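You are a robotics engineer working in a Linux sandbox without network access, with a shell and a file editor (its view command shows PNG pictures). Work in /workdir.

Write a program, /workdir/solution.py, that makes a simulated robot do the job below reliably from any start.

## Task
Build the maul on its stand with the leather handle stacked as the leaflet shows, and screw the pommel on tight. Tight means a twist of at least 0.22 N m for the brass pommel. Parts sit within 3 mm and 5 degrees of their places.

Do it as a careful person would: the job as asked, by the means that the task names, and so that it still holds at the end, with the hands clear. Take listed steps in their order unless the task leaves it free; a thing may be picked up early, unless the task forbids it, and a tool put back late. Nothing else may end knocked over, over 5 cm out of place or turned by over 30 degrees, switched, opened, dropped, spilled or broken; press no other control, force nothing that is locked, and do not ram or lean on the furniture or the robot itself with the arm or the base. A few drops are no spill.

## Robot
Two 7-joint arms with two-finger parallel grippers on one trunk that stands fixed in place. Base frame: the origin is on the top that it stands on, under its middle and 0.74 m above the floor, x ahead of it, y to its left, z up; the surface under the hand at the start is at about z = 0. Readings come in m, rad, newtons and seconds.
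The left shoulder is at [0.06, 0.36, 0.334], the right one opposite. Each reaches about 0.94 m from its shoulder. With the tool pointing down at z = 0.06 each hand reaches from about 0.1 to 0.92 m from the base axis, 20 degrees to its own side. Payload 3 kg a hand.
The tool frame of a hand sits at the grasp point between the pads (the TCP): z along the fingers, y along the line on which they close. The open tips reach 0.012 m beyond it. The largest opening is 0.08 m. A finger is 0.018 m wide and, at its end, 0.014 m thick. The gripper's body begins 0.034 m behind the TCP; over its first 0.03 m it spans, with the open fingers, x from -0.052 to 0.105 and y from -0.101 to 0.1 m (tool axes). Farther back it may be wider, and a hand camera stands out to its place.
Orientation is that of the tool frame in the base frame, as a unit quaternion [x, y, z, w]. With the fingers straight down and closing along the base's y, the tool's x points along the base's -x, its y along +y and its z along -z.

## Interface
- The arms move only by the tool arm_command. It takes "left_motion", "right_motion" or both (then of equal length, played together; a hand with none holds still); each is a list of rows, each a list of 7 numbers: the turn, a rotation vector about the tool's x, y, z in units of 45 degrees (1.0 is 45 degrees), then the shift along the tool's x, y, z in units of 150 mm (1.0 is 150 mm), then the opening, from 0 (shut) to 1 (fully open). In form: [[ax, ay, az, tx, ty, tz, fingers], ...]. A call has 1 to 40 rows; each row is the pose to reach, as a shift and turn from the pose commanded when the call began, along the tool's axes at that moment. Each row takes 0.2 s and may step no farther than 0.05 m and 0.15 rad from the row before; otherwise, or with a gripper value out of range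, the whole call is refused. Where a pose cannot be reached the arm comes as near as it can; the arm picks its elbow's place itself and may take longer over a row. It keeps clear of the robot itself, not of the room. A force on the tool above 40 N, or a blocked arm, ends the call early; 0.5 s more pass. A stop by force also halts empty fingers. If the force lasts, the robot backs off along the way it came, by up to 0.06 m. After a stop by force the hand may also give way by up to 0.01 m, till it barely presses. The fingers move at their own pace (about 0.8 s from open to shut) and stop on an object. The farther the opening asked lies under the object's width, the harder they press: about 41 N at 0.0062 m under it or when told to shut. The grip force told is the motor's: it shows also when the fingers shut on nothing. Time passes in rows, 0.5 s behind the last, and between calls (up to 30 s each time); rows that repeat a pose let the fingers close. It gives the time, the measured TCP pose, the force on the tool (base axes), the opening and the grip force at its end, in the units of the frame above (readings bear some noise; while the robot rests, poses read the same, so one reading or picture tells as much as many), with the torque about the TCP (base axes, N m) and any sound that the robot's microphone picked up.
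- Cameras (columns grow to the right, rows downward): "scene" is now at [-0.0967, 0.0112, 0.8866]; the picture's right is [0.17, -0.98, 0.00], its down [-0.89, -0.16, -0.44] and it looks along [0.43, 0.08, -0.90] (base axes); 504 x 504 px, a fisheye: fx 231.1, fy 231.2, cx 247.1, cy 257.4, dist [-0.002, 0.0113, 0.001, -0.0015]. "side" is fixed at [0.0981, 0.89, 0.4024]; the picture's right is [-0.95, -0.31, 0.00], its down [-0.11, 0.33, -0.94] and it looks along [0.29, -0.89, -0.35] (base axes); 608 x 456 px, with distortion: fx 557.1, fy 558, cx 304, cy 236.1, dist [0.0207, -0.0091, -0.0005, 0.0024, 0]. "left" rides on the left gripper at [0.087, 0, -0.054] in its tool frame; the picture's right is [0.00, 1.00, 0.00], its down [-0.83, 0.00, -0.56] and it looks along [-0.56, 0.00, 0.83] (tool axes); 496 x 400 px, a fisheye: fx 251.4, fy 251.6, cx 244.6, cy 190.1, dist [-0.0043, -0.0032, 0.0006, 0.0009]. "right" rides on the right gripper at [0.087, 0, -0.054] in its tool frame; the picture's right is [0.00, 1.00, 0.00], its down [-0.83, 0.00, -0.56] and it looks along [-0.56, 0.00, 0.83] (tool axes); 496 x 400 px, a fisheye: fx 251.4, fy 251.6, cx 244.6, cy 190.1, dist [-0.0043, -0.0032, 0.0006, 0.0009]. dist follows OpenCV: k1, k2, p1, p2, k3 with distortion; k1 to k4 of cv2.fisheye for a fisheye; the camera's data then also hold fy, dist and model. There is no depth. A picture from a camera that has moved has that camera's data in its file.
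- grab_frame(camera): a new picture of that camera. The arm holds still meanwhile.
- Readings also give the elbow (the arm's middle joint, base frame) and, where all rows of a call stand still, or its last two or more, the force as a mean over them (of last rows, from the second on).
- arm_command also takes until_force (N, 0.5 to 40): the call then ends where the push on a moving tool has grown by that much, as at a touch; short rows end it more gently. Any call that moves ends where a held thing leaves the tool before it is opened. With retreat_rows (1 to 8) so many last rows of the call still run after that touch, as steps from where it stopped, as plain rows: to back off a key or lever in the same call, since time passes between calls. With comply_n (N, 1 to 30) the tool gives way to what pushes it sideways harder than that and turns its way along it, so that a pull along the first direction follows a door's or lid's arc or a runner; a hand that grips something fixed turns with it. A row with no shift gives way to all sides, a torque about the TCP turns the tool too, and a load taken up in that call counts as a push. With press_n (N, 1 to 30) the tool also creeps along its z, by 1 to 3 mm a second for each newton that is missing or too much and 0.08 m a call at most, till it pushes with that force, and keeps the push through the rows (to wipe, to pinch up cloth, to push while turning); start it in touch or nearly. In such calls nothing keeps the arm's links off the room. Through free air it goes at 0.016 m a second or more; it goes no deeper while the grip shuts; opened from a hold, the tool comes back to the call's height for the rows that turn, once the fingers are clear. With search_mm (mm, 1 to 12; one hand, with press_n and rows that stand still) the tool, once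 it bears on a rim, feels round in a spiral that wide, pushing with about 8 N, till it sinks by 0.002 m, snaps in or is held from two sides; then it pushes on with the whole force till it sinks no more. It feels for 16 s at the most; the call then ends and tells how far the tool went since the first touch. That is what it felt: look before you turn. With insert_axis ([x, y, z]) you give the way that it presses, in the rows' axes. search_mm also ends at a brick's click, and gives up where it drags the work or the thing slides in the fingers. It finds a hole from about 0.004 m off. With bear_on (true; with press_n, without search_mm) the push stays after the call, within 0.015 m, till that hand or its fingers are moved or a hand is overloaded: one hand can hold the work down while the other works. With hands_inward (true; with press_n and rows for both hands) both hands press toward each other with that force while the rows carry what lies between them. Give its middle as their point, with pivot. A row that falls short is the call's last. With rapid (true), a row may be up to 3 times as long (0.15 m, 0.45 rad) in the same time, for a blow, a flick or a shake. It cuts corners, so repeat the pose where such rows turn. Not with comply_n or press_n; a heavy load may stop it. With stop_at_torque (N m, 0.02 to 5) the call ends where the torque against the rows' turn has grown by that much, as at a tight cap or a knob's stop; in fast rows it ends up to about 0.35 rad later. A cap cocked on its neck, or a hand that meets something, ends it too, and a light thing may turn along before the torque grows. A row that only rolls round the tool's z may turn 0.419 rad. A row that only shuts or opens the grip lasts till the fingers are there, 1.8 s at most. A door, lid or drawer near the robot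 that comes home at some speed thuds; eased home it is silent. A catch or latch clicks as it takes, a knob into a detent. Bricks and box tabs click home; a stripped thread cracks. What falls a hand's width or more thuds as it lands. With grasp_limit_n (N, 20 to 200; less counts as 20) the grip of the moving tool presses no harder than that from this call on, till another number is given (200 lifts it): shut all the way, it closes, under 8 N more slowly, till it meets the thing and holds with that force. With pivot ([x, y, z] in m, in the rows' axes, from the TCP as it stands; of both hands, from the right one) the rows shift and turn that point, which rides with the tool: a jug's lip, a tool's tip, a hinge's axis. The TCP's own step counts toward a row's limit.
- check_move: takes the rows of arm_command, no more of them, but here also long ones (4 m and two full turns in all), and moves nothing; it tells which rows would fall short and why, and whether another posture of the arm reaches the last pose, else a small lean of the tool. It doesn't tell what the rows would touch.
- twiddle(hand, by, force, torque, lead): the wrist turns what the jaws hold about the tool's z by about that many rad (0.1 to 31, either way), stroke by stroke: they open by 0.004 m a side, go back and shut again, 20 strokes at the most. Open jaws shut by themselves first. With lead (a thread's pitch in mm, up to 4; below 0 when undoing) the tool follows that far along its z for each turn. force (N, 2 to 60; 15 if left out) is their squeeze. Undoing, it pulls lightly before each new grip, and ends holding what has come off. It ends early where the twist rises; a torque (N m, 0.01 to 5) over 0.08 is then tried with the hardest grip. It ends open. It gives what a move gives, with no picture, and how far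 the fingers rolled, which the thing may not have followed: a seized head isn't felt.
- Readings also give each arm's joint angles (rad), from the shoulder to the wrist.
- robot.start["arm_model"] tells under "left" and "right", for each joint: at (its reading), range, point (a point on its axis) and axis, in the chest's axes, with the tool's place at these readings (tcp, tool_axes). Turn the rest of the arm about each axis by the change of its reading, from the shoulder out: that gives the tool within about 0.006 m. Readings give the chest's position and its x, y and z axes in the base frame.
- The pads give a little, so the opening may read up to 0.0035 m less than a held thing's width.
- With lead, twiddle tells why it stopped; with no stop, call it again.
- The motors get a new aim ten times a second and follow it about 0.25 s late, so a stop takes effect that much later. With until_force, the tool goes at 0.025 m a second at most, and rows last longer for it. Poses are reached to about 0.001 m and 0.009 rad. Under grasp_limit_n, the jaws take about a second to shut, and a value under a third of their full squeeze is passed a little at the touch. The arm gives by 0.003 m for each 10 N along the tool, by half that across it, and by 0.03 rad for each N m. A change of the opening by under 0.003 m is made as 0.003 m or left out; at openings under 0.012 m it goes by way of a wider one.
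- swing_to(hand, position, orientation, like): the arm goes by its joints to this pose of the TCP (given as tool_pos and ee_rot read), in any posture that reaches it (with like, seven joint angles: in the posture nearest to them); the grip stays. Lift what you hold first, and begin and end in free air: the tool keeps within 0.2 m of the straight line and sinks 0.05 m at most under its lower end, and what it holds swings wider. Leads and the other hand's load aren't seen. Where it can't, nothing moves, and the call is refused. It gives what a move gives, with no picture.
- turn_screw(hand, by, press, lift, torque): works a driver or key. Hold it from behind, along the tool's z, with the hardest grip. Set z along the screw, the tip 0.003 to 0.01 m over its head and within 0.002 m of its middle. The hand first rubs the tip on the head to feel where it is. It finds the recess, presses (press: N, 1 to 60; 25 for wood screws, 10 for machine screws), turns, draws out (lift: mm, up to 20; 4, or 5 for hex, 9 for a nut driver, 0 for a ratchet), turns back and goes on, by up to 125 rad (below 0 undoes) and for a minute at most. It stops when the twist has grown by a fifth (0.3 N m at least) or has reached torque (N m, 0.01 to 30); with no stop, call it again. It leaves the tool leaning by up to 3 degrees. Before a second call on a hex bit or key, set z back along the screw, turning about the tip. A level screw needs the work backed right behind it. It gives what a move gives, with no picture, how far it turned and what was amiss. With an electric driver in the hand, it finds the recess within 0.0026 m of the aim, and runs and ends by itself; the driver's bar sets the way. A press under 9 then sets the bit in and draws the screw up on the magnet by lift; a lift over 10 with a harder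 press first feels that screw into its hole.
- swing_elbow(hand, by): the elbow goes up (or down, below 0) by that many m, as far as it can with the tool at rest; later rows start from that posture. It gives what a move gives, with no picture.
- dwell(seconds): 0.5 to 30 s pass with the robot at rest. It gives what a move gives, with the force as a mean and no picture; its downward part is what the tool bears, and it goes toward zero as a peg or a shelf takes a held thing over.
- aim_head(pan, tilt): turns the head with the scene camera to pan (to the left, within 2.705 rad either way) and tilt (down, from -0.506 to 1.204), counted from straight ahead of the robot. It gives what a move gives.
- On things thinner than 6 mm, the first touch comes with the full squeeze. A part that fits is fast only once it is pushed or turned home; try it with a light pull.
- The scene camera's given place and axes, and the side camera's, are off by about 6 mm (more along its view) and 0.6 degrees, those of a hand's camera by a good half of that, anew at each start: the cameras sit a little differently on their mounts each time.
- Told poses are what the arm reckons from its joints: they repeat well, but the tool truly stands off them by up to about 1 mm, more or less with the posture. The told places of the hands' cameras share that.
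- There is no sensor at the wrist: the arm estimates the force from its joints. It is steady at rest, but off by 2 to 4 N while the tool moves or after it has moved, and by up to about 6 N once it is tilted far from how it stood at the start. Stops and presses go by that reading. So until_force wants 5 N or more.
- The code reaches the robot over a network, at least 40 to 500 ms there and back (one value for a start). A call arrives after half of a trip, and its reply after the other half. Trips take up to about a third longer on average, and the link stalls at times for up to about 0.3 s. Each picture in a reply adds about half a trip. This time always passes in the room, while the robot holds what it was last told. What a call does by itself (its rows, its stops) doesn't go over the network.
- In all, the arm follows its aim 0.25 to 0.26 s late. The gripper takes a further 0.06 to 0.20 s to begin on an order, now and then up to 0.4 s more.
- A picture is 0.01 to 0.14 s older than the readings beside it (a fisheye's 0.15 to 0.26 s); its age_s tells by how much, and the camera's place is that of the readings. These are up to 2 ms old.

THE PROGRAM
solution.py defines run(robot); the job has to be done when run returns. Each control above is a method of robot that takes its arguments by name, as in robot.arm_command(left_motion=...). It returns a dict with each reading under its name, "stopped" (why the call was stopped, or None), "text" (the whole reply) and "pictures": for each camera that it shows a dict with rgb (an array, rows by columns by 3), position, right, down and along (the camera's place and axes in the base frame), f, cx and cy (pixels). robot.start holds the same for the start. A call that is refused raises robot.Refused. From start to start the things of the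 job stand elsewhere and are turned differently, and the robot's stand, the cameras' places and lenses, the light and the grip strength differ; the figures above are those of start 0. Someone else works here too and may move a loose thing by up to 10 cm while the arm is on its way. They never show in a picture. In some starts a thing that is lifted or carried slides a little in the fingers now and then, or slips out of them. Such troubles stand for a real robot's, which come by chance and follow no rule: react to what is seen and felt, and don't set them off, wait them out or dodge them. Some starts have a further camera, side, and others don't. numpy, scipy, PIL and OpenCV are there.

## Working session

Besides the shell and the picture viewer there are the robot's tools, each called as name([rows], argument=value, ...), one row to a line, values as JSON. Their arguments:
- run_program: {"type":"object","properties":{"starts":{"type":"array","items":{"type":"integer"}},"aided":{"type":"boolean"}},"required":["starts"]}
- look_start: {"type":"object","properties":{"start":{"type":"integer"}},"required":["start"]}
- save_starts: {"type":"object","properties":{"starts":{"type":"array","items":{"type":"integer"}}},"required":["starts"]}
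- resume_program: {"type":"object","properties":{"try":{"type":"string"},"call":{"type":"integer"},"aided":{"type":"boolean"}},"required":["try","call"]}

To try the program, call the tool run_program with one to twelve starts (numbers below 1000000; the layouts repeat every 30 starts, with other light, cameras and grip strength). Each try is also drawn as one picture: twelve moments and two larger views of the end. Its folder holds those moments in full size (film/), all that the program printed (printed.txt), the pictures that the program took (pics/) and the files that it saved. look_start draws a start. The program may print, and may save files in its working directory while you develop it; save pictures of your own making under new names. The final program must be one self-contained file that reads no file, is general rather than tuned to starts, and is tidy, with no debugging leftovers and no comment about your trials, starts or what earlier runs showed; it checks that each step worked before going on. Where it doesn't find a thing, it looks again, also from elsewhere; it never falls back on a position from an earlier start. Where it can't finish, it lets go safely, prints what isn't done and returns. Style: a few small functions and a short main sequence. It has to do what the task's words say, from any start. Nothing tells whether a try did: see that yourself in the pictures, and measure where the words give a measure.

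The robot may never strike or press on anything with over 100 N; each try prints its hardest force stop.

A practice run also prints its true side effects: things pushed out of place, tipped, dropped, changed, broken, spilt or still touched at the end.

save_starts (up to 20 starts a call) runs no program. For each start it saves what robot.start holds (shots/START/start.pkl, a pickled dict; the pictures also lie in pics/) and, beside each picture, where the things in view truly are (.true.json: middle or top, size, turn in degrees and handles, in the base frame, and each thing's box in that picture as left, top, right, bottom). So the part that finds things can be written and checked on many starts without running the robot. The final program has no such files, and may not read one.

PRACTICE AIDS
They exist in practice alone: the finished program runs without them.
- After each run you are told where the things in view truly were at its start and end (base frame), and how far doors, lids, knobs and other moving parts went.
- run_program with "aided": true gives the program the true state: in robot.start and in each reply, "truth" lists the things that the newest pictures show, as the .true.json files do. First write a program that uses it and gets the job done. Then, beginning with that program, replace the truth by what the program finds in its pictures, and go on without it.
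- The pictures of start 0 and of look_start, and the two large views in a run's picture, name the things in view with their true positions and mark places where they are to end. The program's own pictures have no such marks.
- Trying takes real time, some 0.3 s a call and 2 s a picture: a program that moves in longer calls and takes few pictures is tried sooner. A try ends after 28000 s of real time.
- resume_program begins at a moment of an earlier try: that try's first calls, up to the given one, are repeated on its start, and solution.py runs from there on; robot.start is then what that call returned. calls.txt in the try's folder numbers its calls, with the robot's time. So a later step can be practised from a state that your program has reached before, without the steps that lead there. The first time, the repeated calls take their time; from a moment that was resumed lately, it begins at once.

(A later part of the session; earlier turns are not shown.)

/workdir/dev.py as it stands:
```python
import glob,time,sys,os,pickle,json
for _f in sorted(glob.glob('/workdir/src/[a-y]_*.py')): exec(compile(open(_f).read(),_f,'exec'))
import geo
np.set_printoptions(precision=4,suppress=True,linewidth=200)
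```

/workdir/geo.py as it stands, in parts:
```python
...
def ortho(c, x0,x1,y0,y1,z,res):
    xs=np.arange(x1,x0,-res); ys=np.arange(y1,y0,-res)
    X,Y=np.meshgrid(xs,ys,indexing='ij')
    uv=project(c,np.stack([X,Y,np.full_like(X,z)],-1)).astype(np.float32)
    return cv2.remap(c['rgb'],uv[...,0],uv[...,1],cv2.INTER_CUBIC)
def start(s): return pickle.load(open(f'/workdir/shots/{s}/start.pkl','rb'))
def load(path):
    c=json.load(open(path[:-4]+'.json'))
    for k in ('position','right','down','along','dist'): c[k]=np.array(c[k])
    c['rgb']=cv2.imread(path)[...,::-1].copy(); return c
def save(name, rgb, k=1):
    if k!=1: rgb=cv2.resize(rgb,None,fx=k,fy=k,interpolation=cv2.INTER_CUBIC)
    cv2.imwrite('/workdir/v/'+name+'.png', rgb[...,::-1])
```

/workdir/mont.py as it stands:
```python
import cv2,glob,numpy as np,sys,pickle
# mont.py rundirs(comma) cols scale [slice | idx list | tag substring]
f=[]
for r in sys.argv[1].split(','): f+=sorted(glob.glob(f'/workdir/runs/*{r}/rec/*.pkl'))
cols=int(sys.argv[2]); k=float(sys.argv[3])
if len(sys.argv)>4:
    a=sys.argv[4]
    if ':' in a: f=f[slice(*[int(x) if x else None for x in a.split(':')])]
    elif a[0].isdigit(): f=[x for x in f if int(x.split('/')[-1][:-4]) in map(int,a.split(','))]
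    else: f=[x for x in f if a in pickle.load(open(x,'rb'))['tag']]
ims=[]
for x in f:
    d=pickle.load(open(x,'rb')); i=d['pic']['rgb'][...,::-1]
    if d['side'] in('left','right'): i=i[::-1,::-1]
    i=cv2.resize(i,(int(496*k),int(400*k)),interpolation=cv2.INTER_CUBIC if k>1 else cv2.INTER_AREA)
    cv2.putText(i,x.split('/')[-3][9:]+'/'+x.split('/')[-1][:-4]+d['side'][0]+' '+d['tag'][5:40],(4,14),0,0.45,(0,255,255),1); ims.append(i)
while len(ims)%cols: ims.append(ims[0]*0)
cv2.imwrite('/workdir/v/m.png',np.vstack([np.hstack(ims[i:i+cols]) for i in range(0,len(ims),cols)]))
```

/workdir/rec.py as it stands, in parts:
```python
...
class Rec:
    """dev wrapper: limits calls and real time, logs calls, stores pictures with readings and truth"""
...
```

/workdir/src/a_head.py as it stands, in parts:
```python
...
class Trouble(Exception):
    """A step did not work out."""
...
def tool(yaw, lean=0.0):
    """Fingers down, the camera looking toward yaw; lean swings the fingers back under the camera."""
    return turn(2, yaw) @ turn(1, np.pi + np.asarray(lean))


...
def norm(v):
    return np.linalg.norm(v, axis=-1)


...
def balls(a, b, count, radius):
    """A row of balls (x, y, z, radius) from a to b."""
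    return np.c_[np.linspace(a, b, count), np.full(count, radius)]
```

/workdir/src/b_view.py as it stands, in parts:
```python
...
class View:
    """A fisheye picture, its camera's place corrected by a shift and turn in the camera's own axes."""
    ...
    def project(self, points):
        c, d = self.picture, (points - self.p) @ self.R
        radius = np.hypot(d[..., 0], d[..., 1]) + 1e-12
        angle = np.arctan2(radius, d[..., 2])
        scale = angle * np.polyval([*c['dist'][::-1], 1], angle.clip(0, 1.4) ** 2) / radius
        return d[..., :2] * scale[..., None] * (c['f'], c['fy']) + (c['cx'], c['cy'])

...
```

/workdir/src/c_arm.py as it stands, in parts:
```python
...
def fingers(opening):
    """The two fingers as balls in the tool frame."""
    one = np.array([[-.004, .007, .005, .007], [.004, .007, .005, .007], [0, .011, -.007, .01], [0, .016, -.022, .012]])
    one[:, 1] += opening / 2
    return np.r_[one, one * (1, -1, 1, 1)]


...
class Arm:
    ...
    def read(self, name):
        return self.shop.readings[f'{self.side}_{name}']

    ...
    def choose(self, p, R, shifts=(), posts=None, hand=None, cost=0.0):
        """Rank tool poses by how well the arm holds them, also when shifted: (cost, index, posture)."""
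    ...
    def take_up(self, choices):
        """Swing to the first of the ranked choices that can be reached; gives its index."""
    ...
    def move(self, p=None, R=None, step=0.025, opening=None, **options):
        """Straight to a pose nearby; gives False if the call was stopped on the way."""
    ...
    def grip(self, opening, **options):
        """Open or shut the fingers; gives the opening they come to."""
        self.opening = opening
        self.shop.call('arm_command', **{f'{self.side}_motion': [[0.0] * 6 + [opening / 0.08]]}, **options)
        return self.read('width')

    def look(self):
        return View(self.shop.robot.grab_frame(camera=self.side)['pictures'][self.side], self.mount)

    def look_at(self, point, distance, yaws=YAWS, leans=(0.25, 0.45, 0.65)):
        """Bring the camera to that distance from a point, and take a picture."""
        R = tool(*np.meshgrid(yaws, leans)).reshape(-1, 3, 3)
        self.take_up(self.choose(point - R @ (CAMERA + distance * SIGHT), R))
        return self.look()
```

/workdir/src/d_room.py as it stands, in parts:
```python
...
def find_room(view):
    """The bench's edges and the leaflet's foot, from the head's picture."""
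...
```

View /workdir/v/m1.png

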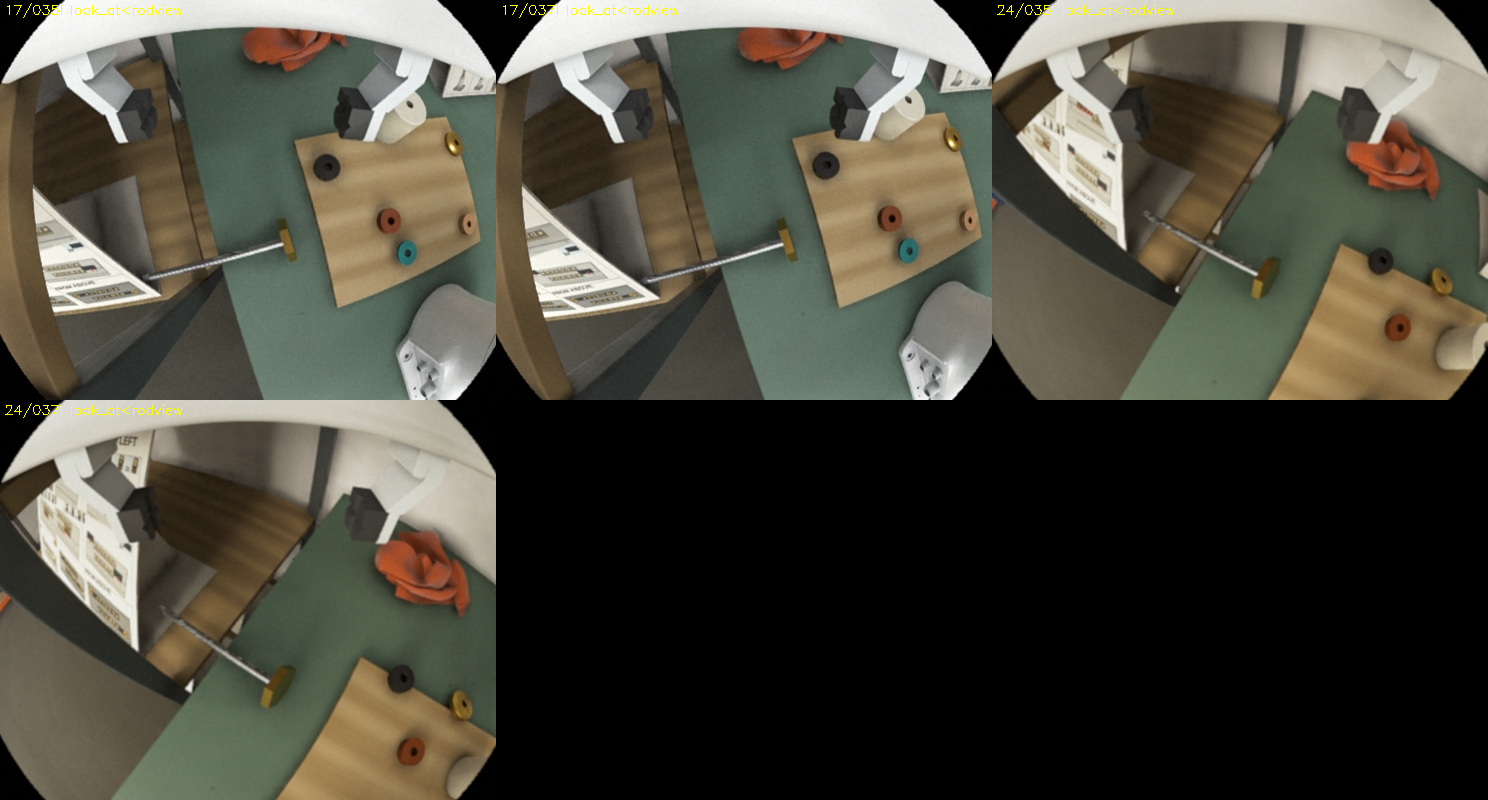

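View /workdir/v/m.png

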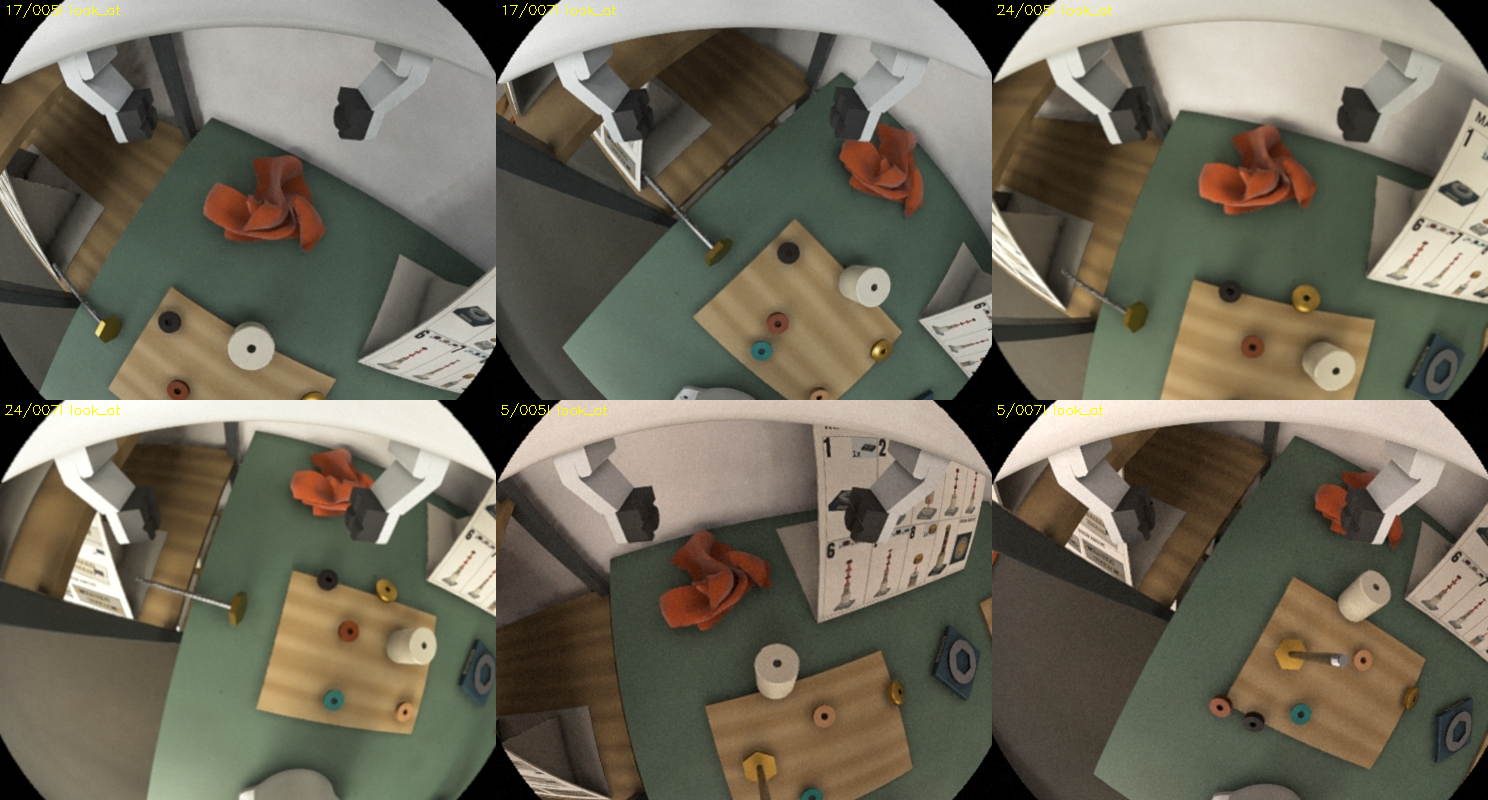

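```bash
cd /workdir && cat > t.py <<'E'
from dev import *
# side elevation: rectify onto the vertical plane y=left+d for several views
def pics(run):
    return [pickle.load(open(f,'rb')) for f in sorted(glob.glob(f'runs/{run}/rec/*.pkl'))]
rows=[]
for run,s in (('011_start17',17),('011_start24',24),('011_start5',5)):
    room=find_room(View(geo.start(s)['pictures']['scene']))
    P=[p for p in pics(run) if p['side']=='left']
    row=[]
    for p in P[:3]+[p for p in P if 'rodview' in p['tag']][:1]:
        xs=np.arange(0.05,0.85,0.002); zs=np.arange(0.6,-0.2,-0.002)
        X,Z=np.meshgrid(xs,zs); uv=geo.project(p['pic'],np.stack([X,X*0+room.left+0.025,Z],-1)).astype(np.float32)
        im=cv2.remap(p['pic']['rgb'],uv[...,0],uv[...,1],cv2.INTER_CUBIC)
        for x in np.arange(0.1,0.85,0.1): im[::4,int((x-0.05)/0.002)]=(255,255,0)
        for z in np.arange(-0.1,0.6,0.1): im[int((0.6-z)/0.002),::4]=(255,255,0) if abs(z)>0.01 else (255,0,0)
        row.append(im); print(s,p['pic']['position'])
    rows.append(np.hstack(row))
geo.save('m',np.vstack(rows))
E
python t.py
```

```text
17 [0.438  0.4221 0.3824]
17 [0.3058 0.5525 0.3888]
17 [0.3726 0.2988 0.3799]
17 [0.2923 0.6173 0.3084]
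24 [0.4315 0.3916 0.3826]
24 [0.3069 0.5019 0.3894]
24 [0.3066 0.2094 0.3893]
24 [0.2872 0.5254 0.2898]
5 [0.4313 0.461  0.3821]
5 [0.3051 0.5354 0.3893]
5 [0.3067 0.2443 0.3899]
5 [0.2903 0.4494 0.3657]
```

View /workdir/v/m.png

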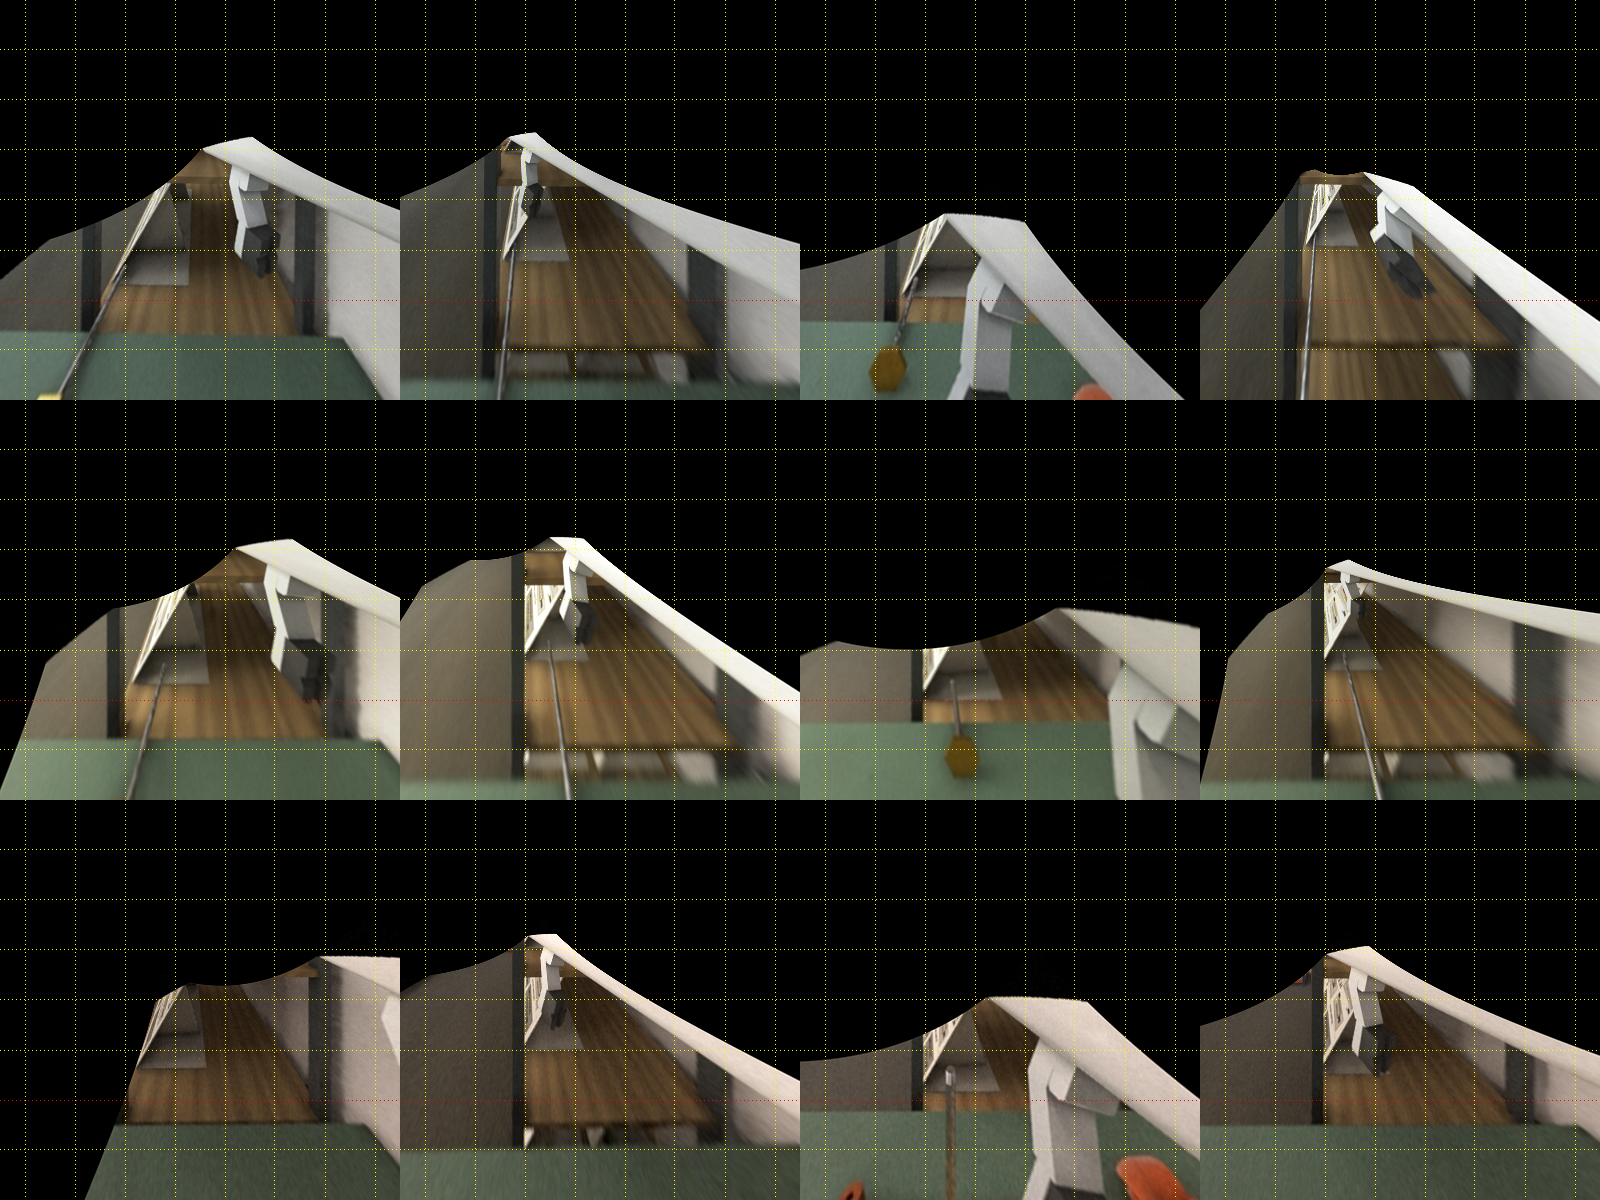

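```bash
cd /workdir && python - <<'E'
import json,glob
f=sorted(glob.glob('/workdir/shots/0/pics/*scene*.true.json'))[0]
d=json.load(open(f)); print(d.keys())
for k,v in d.items():
    if isinstance(v,list):
        for t in v: print({k:v for k,v in t.items() if k not in('box','handles')} if isinstance(t,dict) else t)
E
for s in 6 21 23; do echo == $s; grep -h -B3 -A2 REFUSED runs/011_start$s/log.txt | cut -c1-150; done; grep -n -B1 -A1 swing runs/011_start8/log.txt | sed -n 30,50p | cut -c1-260
```

```text
dict_keys(['time_s', 'things'])
{'name': 'maul stand', 'centre': [0.351, 0.009, 0.013], 'size': [0.11, 0.11, 0.025], 'yaw': -153.0, 'tilt': 0, 'foot_top_z': [0.0, 0.025]}
{'name': 'maul rod', 'centre': [0.348, 0.41, 0.113], 'size': [0.044, 0.051, 0.207], 'yaw': 13.0, 'tilt': 0, 'foot_top_z': [0.009, 0.216]}
{'name': 'maul head', 'centre': [0.396, 0.223, 0.044], 'size': [0.055, 0.055, 0.07], 'yaw': 44.0, 'tilt': 0, 'foot_top_z': [0.009, 0.079]}
{'name': 'brass bolster', 'centre': [0.42, 0.302, 0.015], 'size': [0.042, 0.042, 0.011], 'yaw': -80.0, 'tilt': 0, 'foot_top_z': [0.009, 0.02]}
{'name': 'black leather disc', 'centre': [0.161, -0.158, 0.006], 'size': [0.033, 0.033, 0.012], 'yaw': 16.0, 'tilt': 0, 'foot_top_z': [0.0, 0.012]}
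{'name': 'turquoise leather spacer', 'centre': [0.251, 0.349, 0.02], 'size': [0.033, 0.033, 0.005], 'yaw': -91.0, 'tilt': 0, 'foot_top_z': [0.017, 0.022]}
{'name': 'tan leather disc', 'centre': [0.407, -0.202, 0.015], 'size': [0.033, 0.033, 0.012], 'yaw': -15.0, 'tilt': 0, 'foot_top_z': [0.009, 0.021]}
{'name': 'natural leather disc', 'centre': [0.25, 0.209, 0.015], 'size': [0.033, 0.033, 0.012], 'yaw': -91.0, 'tilt': 0, 'foot_top_z': [0.009, 0.021]}
{'name': 'red leather spacer', 'centre': [0.26, -0.18, 0.02], 'size': [0.033, 0.033, 0.005], 'yaw': -90.0, 'tilt': 0, 'foot_top_z': [0.017, 0.022]}
{'name': 'tan leather disc', 'centre': [0.421, 0.403, 0.015], 'size': [0.033, 0.033, 0.012], 'yaw': 78.0, 'tilt': 0, 'foot_top_z': [0.009, 0.021]}
{'name': 'red leather spacer', 'centre': [0.33, -0.39, 0.02], 'size': [0.033, 0.033, 0.005], 'yaw': -90.0, 'tilt': 0, 'foot_top_z': [0.017, 0.022]}
{'name': 'natural leather disc', 'centre': [0.369, -0.15, 0.015], 'size': [0.033, 0.033, 0.012], 'yaw': 174.0, 'tilt': 0, 'foot_top_z': [0.009, 0.021]}
{'name': 'tan leather disc', 'centre': [0.165, -0.251, 0.006], 'size': [0.033, 0.033, 0.012], 'yaw': 180.0, 'tilt': 0, 'foot_top_z': [0.0, 0.012]}
{'name': 'turquoise leather spacer', 'centre': [0.33, -0.32, 0.02], 'size': [0.033, 0.033, 0.005], 'yaw': -90.0, 'tilt': 0, 'foot_top_z': [0.017, 0.022]}
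{'name': 'black leather disc', 'centre': [0.273, 0.414, 0.015], 'size': [0.033, 0.033, 0.012], 'yaw': -57.0, 'tilt': 0, 'foot_top_z': [0.009, 0.021]}
{'name': 'steel washer', 'centre': [0.26, -0.25, 0.019], 'size': [0.033, 0.033, 0.003], 'yaw': -90.0, 'tilt': 0, 'foot_top_z': [0.017, 0.02]}
== 6
55 PIC right look<pregrasp
56 t=81.6 real 53 swing_to right swing<take_up<pregrasp [0.4302, -0.324, 0.4203] w 0.0799 F [-0.1, 1.1, -0.2]  
57 t=84.4 real 54 swing_to left swing<take_up<pregrasp [0.3776, -0.13, 0.2665] w 0.0799 F [0.6, 2.0, 0.4]  
58 swing_to swing<take_up<pregrasp REFUSED it found no way there; nothing moved
58 swing_to swing<take_up<pregrasp REFUSED it found no way there; nothing moved
58 t=87.1 real 55 swing_to left swing<take_up<pregrasp [0.2204, -0.3102, 0.0708] w 0.0799 F [-0.9, 0.5, -0.3]  
59 PIC left look<pregrasp
== 21
43 t=53.0 real 42 swing_to left swing<take_up<pregrasp [0.3101, -0.2738, 0.0767] w 0.0799 F [-0.6, 1.5, -1.0]  
44 t=54.2 real 43 swing_to left swing<take_up<pregrasp [0.3314, -0.3432, 0.0718] w 0.0799 F [-1.7, 0.1, -1.0]  
45 PIC left look<pregrasp
46 swing_to swing<take_up<pregrasp REFUSED it found no way there; nothing moved
46 t=56.4 real 45 swing_to left swing<take_up<pregrasp [0.2133, -0.3435, 0.074] w 0.0799 F [-0.8, -0.1, 0.5]  
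47 PIC left look<pregrasp
48 swing_to swing<take_up<pregrasp REFUSED it found no way there; nothing moved
== 23
48 t=82.1 real 55 swing_to left swing<take_up<pregrasp [0.2874, -0.2954, 0.0544] w 0.08 F [2.0, 0.1, 1.2]  
49 t=84.1 real 57 swing_to left swing<take_up<pregrasp [0.3296, -0.3723, 0.0715] w 0.08 F [1.0, 0.3, -0.7]  
50 PIC left look<pregrasp
51 swing_to swing<take_up<pregrasp REFUSED it found no way there; nothing moved
51 t=88.3 real 59 swing_to left swing<take_up<pregrasp [0.2476, -0.4845, 0.0807] w 0.08 F [1.9, 0.2, -1.9]  
52 PIC left look<pregrasp
31:31 t=45.9 real 33 swing_to left swing<take_up<look_at<rodview [0.505, 0.3271, 0.2477] w 0.08 F [-0.8, -1.8, 0.7]  
32:32 t=47.4 real 33 swing_to left swing<take_up<look_at<rodview [0.5225, 0.3917, 0.2229] w 0.08 F [-1.1, -1.6, 0.1]  
33-33 PIC left look<look_at<rodview
34:34 t=49.8 real 35 swing_to left swing<take_up<look_at<rodview [0.5707, 0.3936, 0.1546] w 0.08 F [-0.6, -1.0, 0.4]  
35-35 PIC left look<look_at<rodview
36:36 t=52.7 real 37 swing_to left swing<take_up<pregrasp [0.4299, 0.3238, 0.4198] w 0.08 F [0.3, -0.1, -2.4]  
37:37 t=57.2 real 42 swing_to right swing<take_up<pregrasp [0.3156, -0.2164, 0.1701] w 0.08 F [-2.8, 0.7, -2.3]  
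38:38 t=60.2 real 44 swing_to right swing<take_up<pregrasp [0.2067, 0.4227, 0.0718] w 0.08 F [-2.2, -0.5, -1.5]  
39-39 PIC right look<pregrasp
40:40 t=62.6 real 46 swing_to right swing<take_up<pregrasp [0.2851, 0.1655, 0.0857] w 0.08 F [-0.9, 1.4, -2.1]  
41:41 t=65.9 real 48 swing_to right swing<take_up<pregrasp [0.4303, -0.3244, 0.4205] w 0.08 F [-1.2, 0.4, -0.8]  
42:42 t=68.0 real 49 swing_to left swing<take_up<pregrasp [0.3731, 0.4102, 0.0697] w 0.08 F [1.5, -0.7, -0.7]  
43-43 PIC left look<pregrasp
44:44 t=70.6 real 51 swing_to left swing<take_up<pregrasp [0.4298, 0.3235, 0.4204] w 0.08 F [0.1, 0.1, -2.1]  
45:45 t=74.7 real 54 swing_to right swing<take_up<pregrasp [0.4196, 0.0208, 0.1311] w 0.08 F [-2.3, -0.3, -0.7]  
46:46 t=76.7 real 55 swing_to right swing<take_up<pregrasp [0.362, 0.3224, 0.0709] w 0.08 F [-1.3, -2.4, 0.2]  
47-47 PIC right look<pregrasp
48:48 t=81.1 real 59 swing_to right swing<take_up<pregrasp [0.3589, -0.0302, 0.0885] w 0.08 F [-0.4, -0.6, -0.3]  
49:49 t=82.5 real 60 swing_to right swing<take_up<pregrasp [0.446, -0.2119, 0.0778] w 0.08 F [-3.5, 1.2, -1.0]  
50-50 PIC right look<pregrasp
```

```bash
cd /workdir && cat > aid.py <<'E'
from dev import *
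from rec import Rec
class Shop:
    def __init__(s,robot):
        s.robot=robot; s.readings=dict(robot.start)
        try: s.room=find_room(View(robot.start['pictures']['scene']))
        except Exception: s.room=None
        s.things=[]
    def setup(s,start=None):
        if start is not None:
            st=geo.start(start); s.room=find_room(View(st['pictures']['scene'])); s.readings={**st,**s.readings}
        s.left=Arm(s,'left'); s.right=Arm(s,'right')
    def posts(s,but=None): return [(*t['centre'][:2],t['size'][1]/2*(1.35 if 'stand' in t['name'] else 1),t['foot_top_z'][1]) for t in s.things if t is not but]
    def call(s,name,**kw):
        try: r=getattr(s.robot,name)(**kw)
        except s.robot.Refused as e: raise Trouble(str(e))
        s.readings.update(r); s.last=r; return r
def truth(S,name,near):
    S.robot.grab_frame(camera='scene')
    c=[t for t in S.robot.things if name in t['name']]
    return min(c,key=lambda t:norm(np.array(t['centre'][:2])-near[:2])) if c else None
def pick(S,t,leans=(0,15,30,42),arms=None,depth=None):
    Y,Ln=[v.ravel() for v in np.meshgrid(YAWS,np.radians(leans))]; Rs=tool(Y,Ln)
    bottom,top=t['foot_top_z']; floor=0.009 if bottom>0.004 else 0
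    low=0.012*np.cos(Ln)+0.009*np.sin(Ln)
    z=np.maximum(floor+0.002+low,(top-0.008) if top>0.05 else (top+bottom)/2) if depth is None else top-depth+0*low
    c=np.array(t['centre'][:2]); 
    p=np.c_[np.tile(c,(len(Y),1)),z]
    back=(z-(top+bottom)/2).clip(0,0.01)*np.tan(Ln)*0.5
    p[:,:2]-= -np.c_[np.cos(Y),np.sin(Y)]*back[:,None]*0
    op=min(0.08,t['size'][0]+0.016) if 'rod' not in t['name'] else 0.04
    arms=arms or [S.left if c[1]>0 else S.right]
    ch=[(a.choose(p+0.05*UP,Rs,shifts=[-0.05*UP],posts=S.posts(t),hand=fingers(op),cost=1.5*Ln**2),a) for a in arms]
    ch,a=min([x for x in ch if x[0]],key=lambda x:x[0][0][0])
    a.grip(0.08)
    i=a.take_up(ch); a.look(); a.move(p[i]+0.02*UP,Rs[i],opening=op); a.move(p[i],Rs[i],step=0.01)
    w=a.grip(0.0); off=a.R.T@(np.r_[c,bottom]-a.p); off[1]=0
    S.things.remove(t); a.move(a.p+0.06*UP); 
    a.load=np.array([[*(off-a.R[2]*-0.0),t['size'][1]/2]])
    print(t['name'],a.side,'lean',np.degrees(Ln[i]).round(),'w',w,'off',off)
    a.look()
    return a,Ln[i],off,Y[i]
def over(S,a,lean,off,point,yaws=YAWS,down=0.04):
    Rs=tool(yaws,lean+0*yaws); p=point-Rs@off
    hand=fingers(0.05)
    i=a.take_up(a.choose(p+0.04*UP,Rs,shifts=[-0.04*UP],hand=hand,posts=[q for q in S.posts() if norm(np.array(q[:2])-point[:2])>0.02]))
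    a.move(p[i],Rs[i]); return p[i],Rs[i]
E
cat > solution.py <<'E'
import sys; sys.path.insert(0,'/workdir')
from aid import *
def run(robot):
    robot=Rec(robot,260,500); S=Shop(robot); S.setup(); S.things=[dict(t) for t in robot.start['truth']]
    T=lambda n:[t for t in S.things if n in t['name']]
    st=T('stand')[0]; c=np.array(st['centre'][:2]); rod=T('rod')[0]
    for a in (S.left,S.right): a.move(np.r_[a.p[:2],0.38],step=0.045)
    a,ln,off,yaw=pick(S,rod,leans=(0,),depth=0.018); a.load=balls((0,0,0),(0,0,0.19),5,0.012)
    p,R=over(S,a,ln,off,np.r_[c,0.035],yaws=yaw+np.radians(st['yaw']-rod['yaw']+np.arange(0,360,60)))
    a.move(p-0.022*UP,R,until_force=8); print('rod z',a.p[2]+(a.R@off)[2]); a.grip(0.04); a.load=np.zeros((0,4)); a.move(a.p+0.06*UP)
    rod['centre'][:2]=c; rod['foot_top_z']=[0.018,0.225]; rod['size']=[0.012]*3; S.things.append(rod)
    for n in ('head','bolster'):
        a,ln,off,yaw=pick(S,T(n)[0]); t=truth(S,'rod',c); print(t); tip=np.r_[t['centre'][:2] if t else c,0.225]
        p,R=over(S,a,ln,off,tip+0.006*UP); a.look()
        ok=a.move(np.r_[p[:2],0.2],R,until_force=7); print(n,ok,a.p); 
        if not ok: return
        a.grip(0.075); a.load=np.zeros((0,4)); a.move(np.r_[a.p[:2],0.29])
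    a,ln,off,yaw=pick(S,[t for t in T('black') if t['centre'][1]>0][0]); t=truth(S,'rod',c); print(t); tip=np.r_[t['centre'][:2] if t else c,0.225]
    p,R=over(S,a,ln,off,tip+0.004*UP); a.look()
    for d in [(0,0)]+[np.array(u)*k for k in (1,2,3) for u in ((1,0),(-1,0),(0,1),(0,-1))]:
        q=p+np.r_[np.array(d)/1000,0]; a.move(q,R); e=(a.p-p)[:2]*1000
        ok=a.move(q-0.016*UP,R,until_force=6,step=0.004); print(d,e.round(1),ok,'depth %.1f'%(1000*(p[2]-0.004-a.p[2])),a.read('contact_force')); a.move(q,R)
    a.look(); print(truth(S,'rod',c),truth(S,'black',c))
E
```

```text
(no output)
```

run_program(starts=[0], aided=true)

```text
start 0: the program ran to its end; ended at 135 s after 103 calls; force stops 0; side effects: ml disc11 is still touched; picture: runs/013_start0/film.png
truly, at the start (base frame, m): maul stand middle [0.351, 0.009, 0.013], turned -153.0 degrees; maul rod middle [0.348, 0.41, 0.113], turned 13.0 degrees; maul head middle [0.396, 0.223, 0.044], turned 44.0 degrees; brass bolster middle [0.42, 0.302, 0.015], turned -80.0 degrees; black leather disc middle [0.161, -0.158, 0.006], turned 16.0 degrees; turquoise leather spacer middle [0.251, 0.349, 0.02], turned -91.0 degrees; tan leather disc middle [0.407, -0.202, 0.015], turned -15.0 degrees; natural leather disc middle [0.25, 0.209, 0.015], turned -91.0 degrees; red leather spacer middle [0.26, -0.18, 0.02], turned -90.0 degrees; tan leather disc middle [0.421, 0.403, 0.015], turned 78.0 degrees; red leather spacer middle [0.33, -0.39, 0.02], turned -90.0 degrees; natural leather disc middle [0.369, -0.15, 0.015], turned 174.0 degrees; tan leather disc middle [0.165, -0.251, 0.006], turned 180.0 degrees; turquoise leather spacer middle [0.33, -0.32, 0.02], turned -90.0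 degrees; black leather disc middle [0.273, 0.414, 0.015], turned -57.0 degrees; steel washer middle [0.26, -0.25, 0.019], turned -90.0 degrees
truly, at the end (base frame, m): maul stand middle [0.351, 0.009, 0.013], turned -153.0 degrees; maul rod middle [0.351, 0.01, 0.122], turned -32.0 degrees; maul head middle [0.351, 0.01, 0.062], turned 0.0 degrees; brass bolster middle [0.352, 0.01, 0.103], turned -109.0 degrees; black leather disc middle [0.161, -0.158, 0.006], turned 16.0 degrees; turquoise leather spacer middle [0.251, 0.349, 0.02], turned -91.0 degrees; tan leather disc middle [0.407, -0.202, 0.015], turned -15.0 degrees; natural leather disc middle [0.25, 0.209, 0.015], turned -91.0 degrees; red leather spacer middle [0.26, -0.18, 0.02], turned -90.0 degrees; tan leather disc middle [0.421, 0.403, 0.015], turned 78.0 degrees; red leather spacer middle [0.33, -0.39, 0.02], turned -90.0 degrees; natural leather disc middle [0.369, -0.15, 0.015], turned 174.0 degrees; tan leather disc middle [0.165, -0.251, 0.006], turned 180.0 degrees; turquoise leather spacer middle [0.33, -0.32, 0.02], turned -90.0 degrees; black leather disc middle [0.35, 0.007, 0.235], turned -102.0 degrees; steel washer middle [0.26, -0.25, 0.019], turned -90.0 degrees
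maul rod left lean 0.0 w 0.0095 off [-0.0007  0.      0.1896]
rod z 0.017903073427007365
maul head left lean 30.0 w 0.0547 off [-0.0306  0.      0.0541]
{'name': 'maul rod', 'centre': [0.351, 0.01, 0.122], 'size': [0.044, 0.051, 0.207], 'yaw': -32.0, 'tilt': 0, 'foot_top_z': [0.018, 0.225]}
head True [0.3515 0.0096 0.1999]
brass bolster left lean 15.0 w 0.0406 off [-0.0039  0.      0.0151]
{'name': 'maul rod', 'centre': [0.351, 0.01, 0.122], 'size': [0.044, 0.051, 0.207], 'yaw': -32.0, 'tilt': 0, 'foot_top_z': [0.018, 0.225]}
bolster True [0.3515 0.0097 0.1994]
black leather disc left lean 42.0 w 0.0312 off [-0.0113  0.      0.0129]
{'name': 'maul rod', 'centre': [0.351, 0.01, 0.122], 'size': [0.044, 0.051, 0.207], 'yaw': -32.0, 'tilt': 0, 'foot_top_z': [0.018, 0.225]}
(0, 0) [0.6 0. ] True depth 11.6 [-0.3, 0.6, 0.9]
[1 0] [0.5 0.5] True depth 11.2 [-1.3, 1.1, 2.0]
[-1  0] [-1.7 -0.4] True depth 12.5 [-1.0, 0.0, 2.9]
[0 1] [0.8 1.1] True depth 11.9 [1.1, -1.1, -0.5]
[ 0 -1] [ 0.3 -1.4] True depth 11.6 [0.6, 0.5, 0.6]
[2 0] [1.4 0.3] True depth 12.0 [-1.6, 0.4, 1.3]
[-2  0] [-1.5  0.5] True depth 11.7 [0.2, -0.1, 2.0]
[0 2] [-0.1  1.7] True depth 12.4 [-0.7, 0.3, 0.5]
[ 0 -2] [ 0.  -2.1] True depth 11.6 [-1.5, 1.0, 0.7]
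[3 0] [2.6 0.3] True depth 11.7 [-1.5, 1.2, 0.8]
[-3  0] [-2.5  0.6] False depth -0.3 [0.0, 0.8, 1.7]
[0 3] [0.6 3.4] False depth -0.3 [-0.8, 0.2, 1.2]
[ 0 -3] [ 0.  -2.7] True depth 12.1 [-0.3, 0.4, 1.1]
{'name': 'maul rod', 'centre': [0.351, 0.01, 0.122], 'size': [0.044, 0.051, 0.207], 'yaw': -32.0, 'tilt': 0, 'foot_top_z': [0.018, 0.225]} {'name': 'black leather disc', 'centre': [0.35, 0.007, 0.235], 'size': [0.033, 0.033, 0.012], 'yaw': -102.0, 'tilt': 0, 'foot_top_z': [0.229, 0.241]}
```

```bash
cd /workdir
python mont.py 013_start0 4 0.8 look
```

```text
(no output)
```

View /workdir/v/m.png

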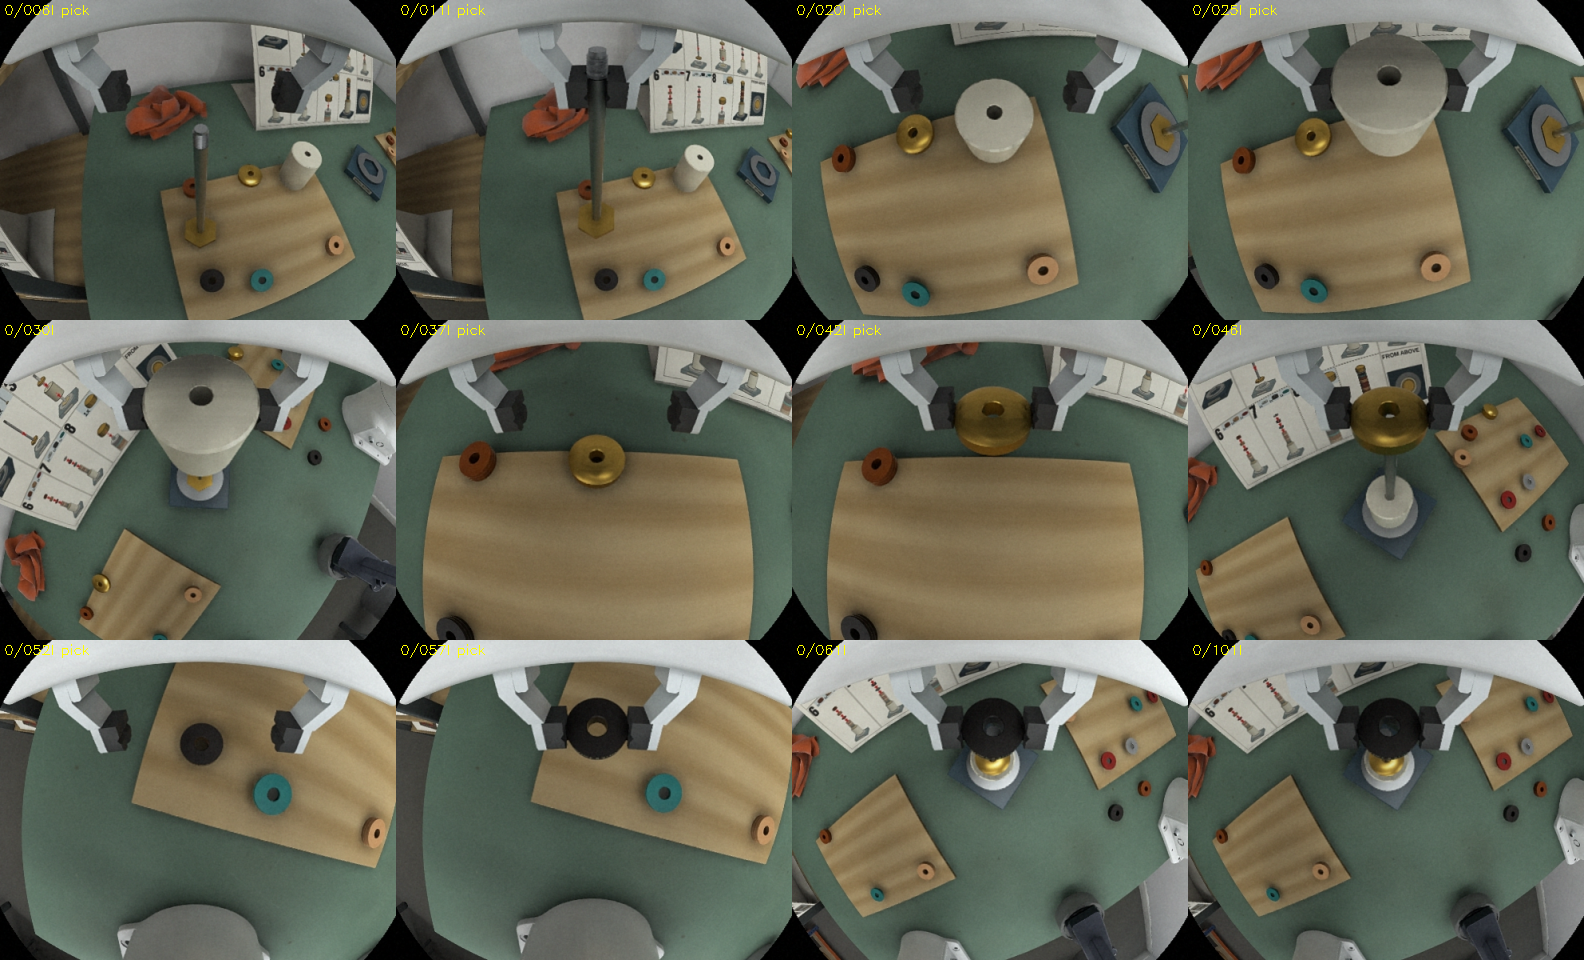

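```bash
cd /workdir && cat > t.py <<'E'
from dev import *
P=[pickle.load(open(f,'rb')) for f in sorted(glob.glob('runs/010_start0/rec/*.pkl'))]
ims=[]
for p in P[3:6]:
    im=geo.ortho(p['pic'],0.2,0.46,-0.46,-0.1,0.025,0.0007)
    for x in np.arange(0.2,0.46,0.02): im[min(int((0.46-x)/0.0007),len(im)-1),::5]=(255,255,0)
    for y in np.arange(-0.46,-0.1,0.02): im[::5,min(int((-0.1-y)/0.0007),im.shape[1]-1)]=(255,255,0)
    ims.append(im)
geo.save('m',np.hstack(ims))
E
python t.py
```

```text
(no output)
```

View /workdir/v/m.png

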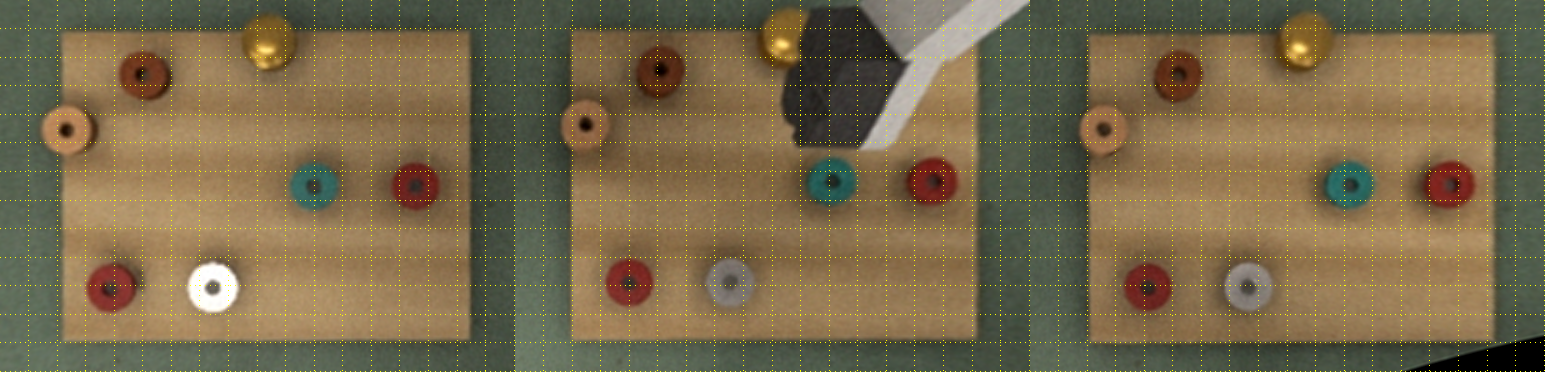

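```bash
cd /workdir && cat > solution.py <<'E'
import sys; sys.path.insert(0,'/workdir')
from aid import *
def run(robot):
    robot=Rec(robot,330,800); S=Shop(robot); S.setup(0)
    S.things=json.load(open(sorted(glob.glob('/workdir/shots/0/pics/*scene*.true.json'))[0]))['things']
    T=lambda n:[t for t in S.things if n in t['name']]
    c=np.array([0.351,0.0097]); rod=T('rod')[0]; rod['centre'][:2]=c; rod['foot_top_z']=[0.018,0.225]; rod['size']=[0.012]*3
    for t in T('head')+T('bolster')+[t for t in T('black') if t['centre'][1]>0]: S.things.remove(t)
    pom=dict(name='pommel',centre=[0.430,-0.288,0.017],size=[0.036,0.036,0.016],foot_top_z=[0.009,0.025]); S.things.append(pom)
    a=S.left; a.opening=0.0; a.move(np.r_[c,a.p[2]]); a.move(np.r_[c,0.2],until_force=7); a.grip(0.055); a.move(np.r_[c,0.29])
    for n in ('turq','tan','natural','red','tan','red','natural','tan','turq','black','washer'):
        a,ln,off,yaw=pick(S,T(n)[0]); tip=np.r_[c,0.225]
        p,R=over(S,a,ln,off,tip+0.006*UP); a.look()
        left=len(S.things)-3
        ok=a.move(np.r_[p[:2],0.2 if left>1 else 0.214+0.002*(1-left)],R,until_force=7); print(n,ok,a.p)
        a.grip(0.055); a.load=np.zeros((0,4)); a.look(); a.move(np.r_[a.p[:2],0.29]); a.look()
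    a=S.right
    for yaw,lean in ((0,0.6),(1,0.0),(-0.5,-0.3)): a.look_at(np.array(pom['centre']),0.12,yaw+np.array([-0.25,0,0.25]),[lean])
    a,ln,off,yaw=pick(S,pom,leans=(0,)); p,R=over(S,a,ln,off,tip+0.006*UP); a.look()
    robot.grab_frame(camera='side'); robot.grab_frame(camera='scene'); print([(t['name'],t['centre'],t['tilt']) for t in robot.things])
E
```

```text
(no output)
```

resume_program(try="013_start0", call=100, aided=true)

```text
start 0: the program crashed; ended at 165 s after 22 calls; force stops 0; side effects: none; picture: runs/014_start0/film.png
truly, at the start (base frame, m): maul stand middle [0.351, 0.009, 0.013], turned -153.0 degrees; maul rod middle [0.348, 0.41, 0.113], turned 13.0 degrees; maul head middle [0.396, 0.223, 0.044], turned 44.0 degrees; brass bolster middle [0.42, 0.302, 0.015], turned -80.0 degrees; black leather disc middle [0.161, -0.158, 0.006], turned 16.0 degrees; turquoise leather spacer middle [0.251, 0.349, 0.02], turned -91.0 degrees; tan leather disc middle [0.407, -0.202, 0.015], turned -15.0 degrees; natural leather disc middle [0.25, 0.209, 0.015], turned -91.0 degrees; red leather spacer middle [0.26, -0.18, 0.02], turned -90.0 degrees; tan leather disc middle [0.421, 0.403, 0.015], turned 78.0 degrees; red leather spacer middle [0.33, -0.39, 0.02], turned -90.0 degrees; natural leather disc middle [0.369, -0.15, 0.015], turned 174.0 degrees; tan leather disc middle [0.165, -0.251, 0.006], turned 180.0 degrees; turquoise leather spacer middle [0.33, -0.32, 0.02], turned -90.0 degrees; black leather disc middle [0.273, 0.414, 0.015], turned -57.0 degrees; steel washer middle [0.26, -0.25, 0.019], turned -90.0 degrees
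truly, at the end (base frame, m): maul stand middle [0.351, 0.009, 0.013], turned -153.0 degrees; maul rod middle [0.351, 0.01, 0.122], turned -32.0 degrees; maul head middle [0.351, 0.01, 0.062], turned 0.0 degrees; brass bolster middle [0.352, 0.01, 0.103], turned -109.0 degrees; black leather disc middle [0.161, -0.158, 0.006], turned 16.0 degrees; turquoise leather spacer middle [0.351, 0.009, 0.123], turned -122.0 degrees; tan leather disc middle [0.407, -0.202, 0.015], turned -15.0 degrees; natural leather disc middle [0.25, 0.209, 0.015], turned -91.0 degrees; red leather spacer middle [0.26, -0.18, 0.02], turned -90.0 degrees; tan leather disc middle [0.421, 0.403, 0.015], turned 78.0 degrees; red leather spacer middle [0.33, -0.39, 0.02], turned -90.0 degrees; natural leather disc middle [0.369, -0.15, 0.015], turned 174.0 degrees; tan leather disc middle [0.165, -0.251, 0.006], turned 180.0 degrees; turquoise leather spacer middle [0.33, -0.32, 0.02], turned -90.0 degrees; black leather disc middle [0.351, 0.009, 0.114], turned -105.0 degrees; steel washer middle [0.26, -0.25, 0.019], turned -90.0 degrees
turquoise leather spacer left lean 42.0 w 0.0318 off [-0.0053  0.      0.0064]
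turq True [0.351  0.0101 0.2001]
Traceback (most recent call last):
  File "solution.py", line 12, in run
    a,ln,off,yaw=pick(S,T(n)[0]); tip=np.r_[c,0.225]
                 ~~~~^^^^^^^^^^^
  File "/workdir/aid.py", line 34, in pick
    ch,a=min([x for x in ch if x[0]],key=lambda x:x[0][0][0])
         ~~~^^^^^^^^^^^^^^^^^^^^^^^^^^^^^^^^^^^^^^^^^^^^^^^^^
ValueError: min() iterable argument is empty
```

```bash
cd /workdir && sed -i "s/'tan'/'tan l'/g" solution.py
```

```text
(no output)
```

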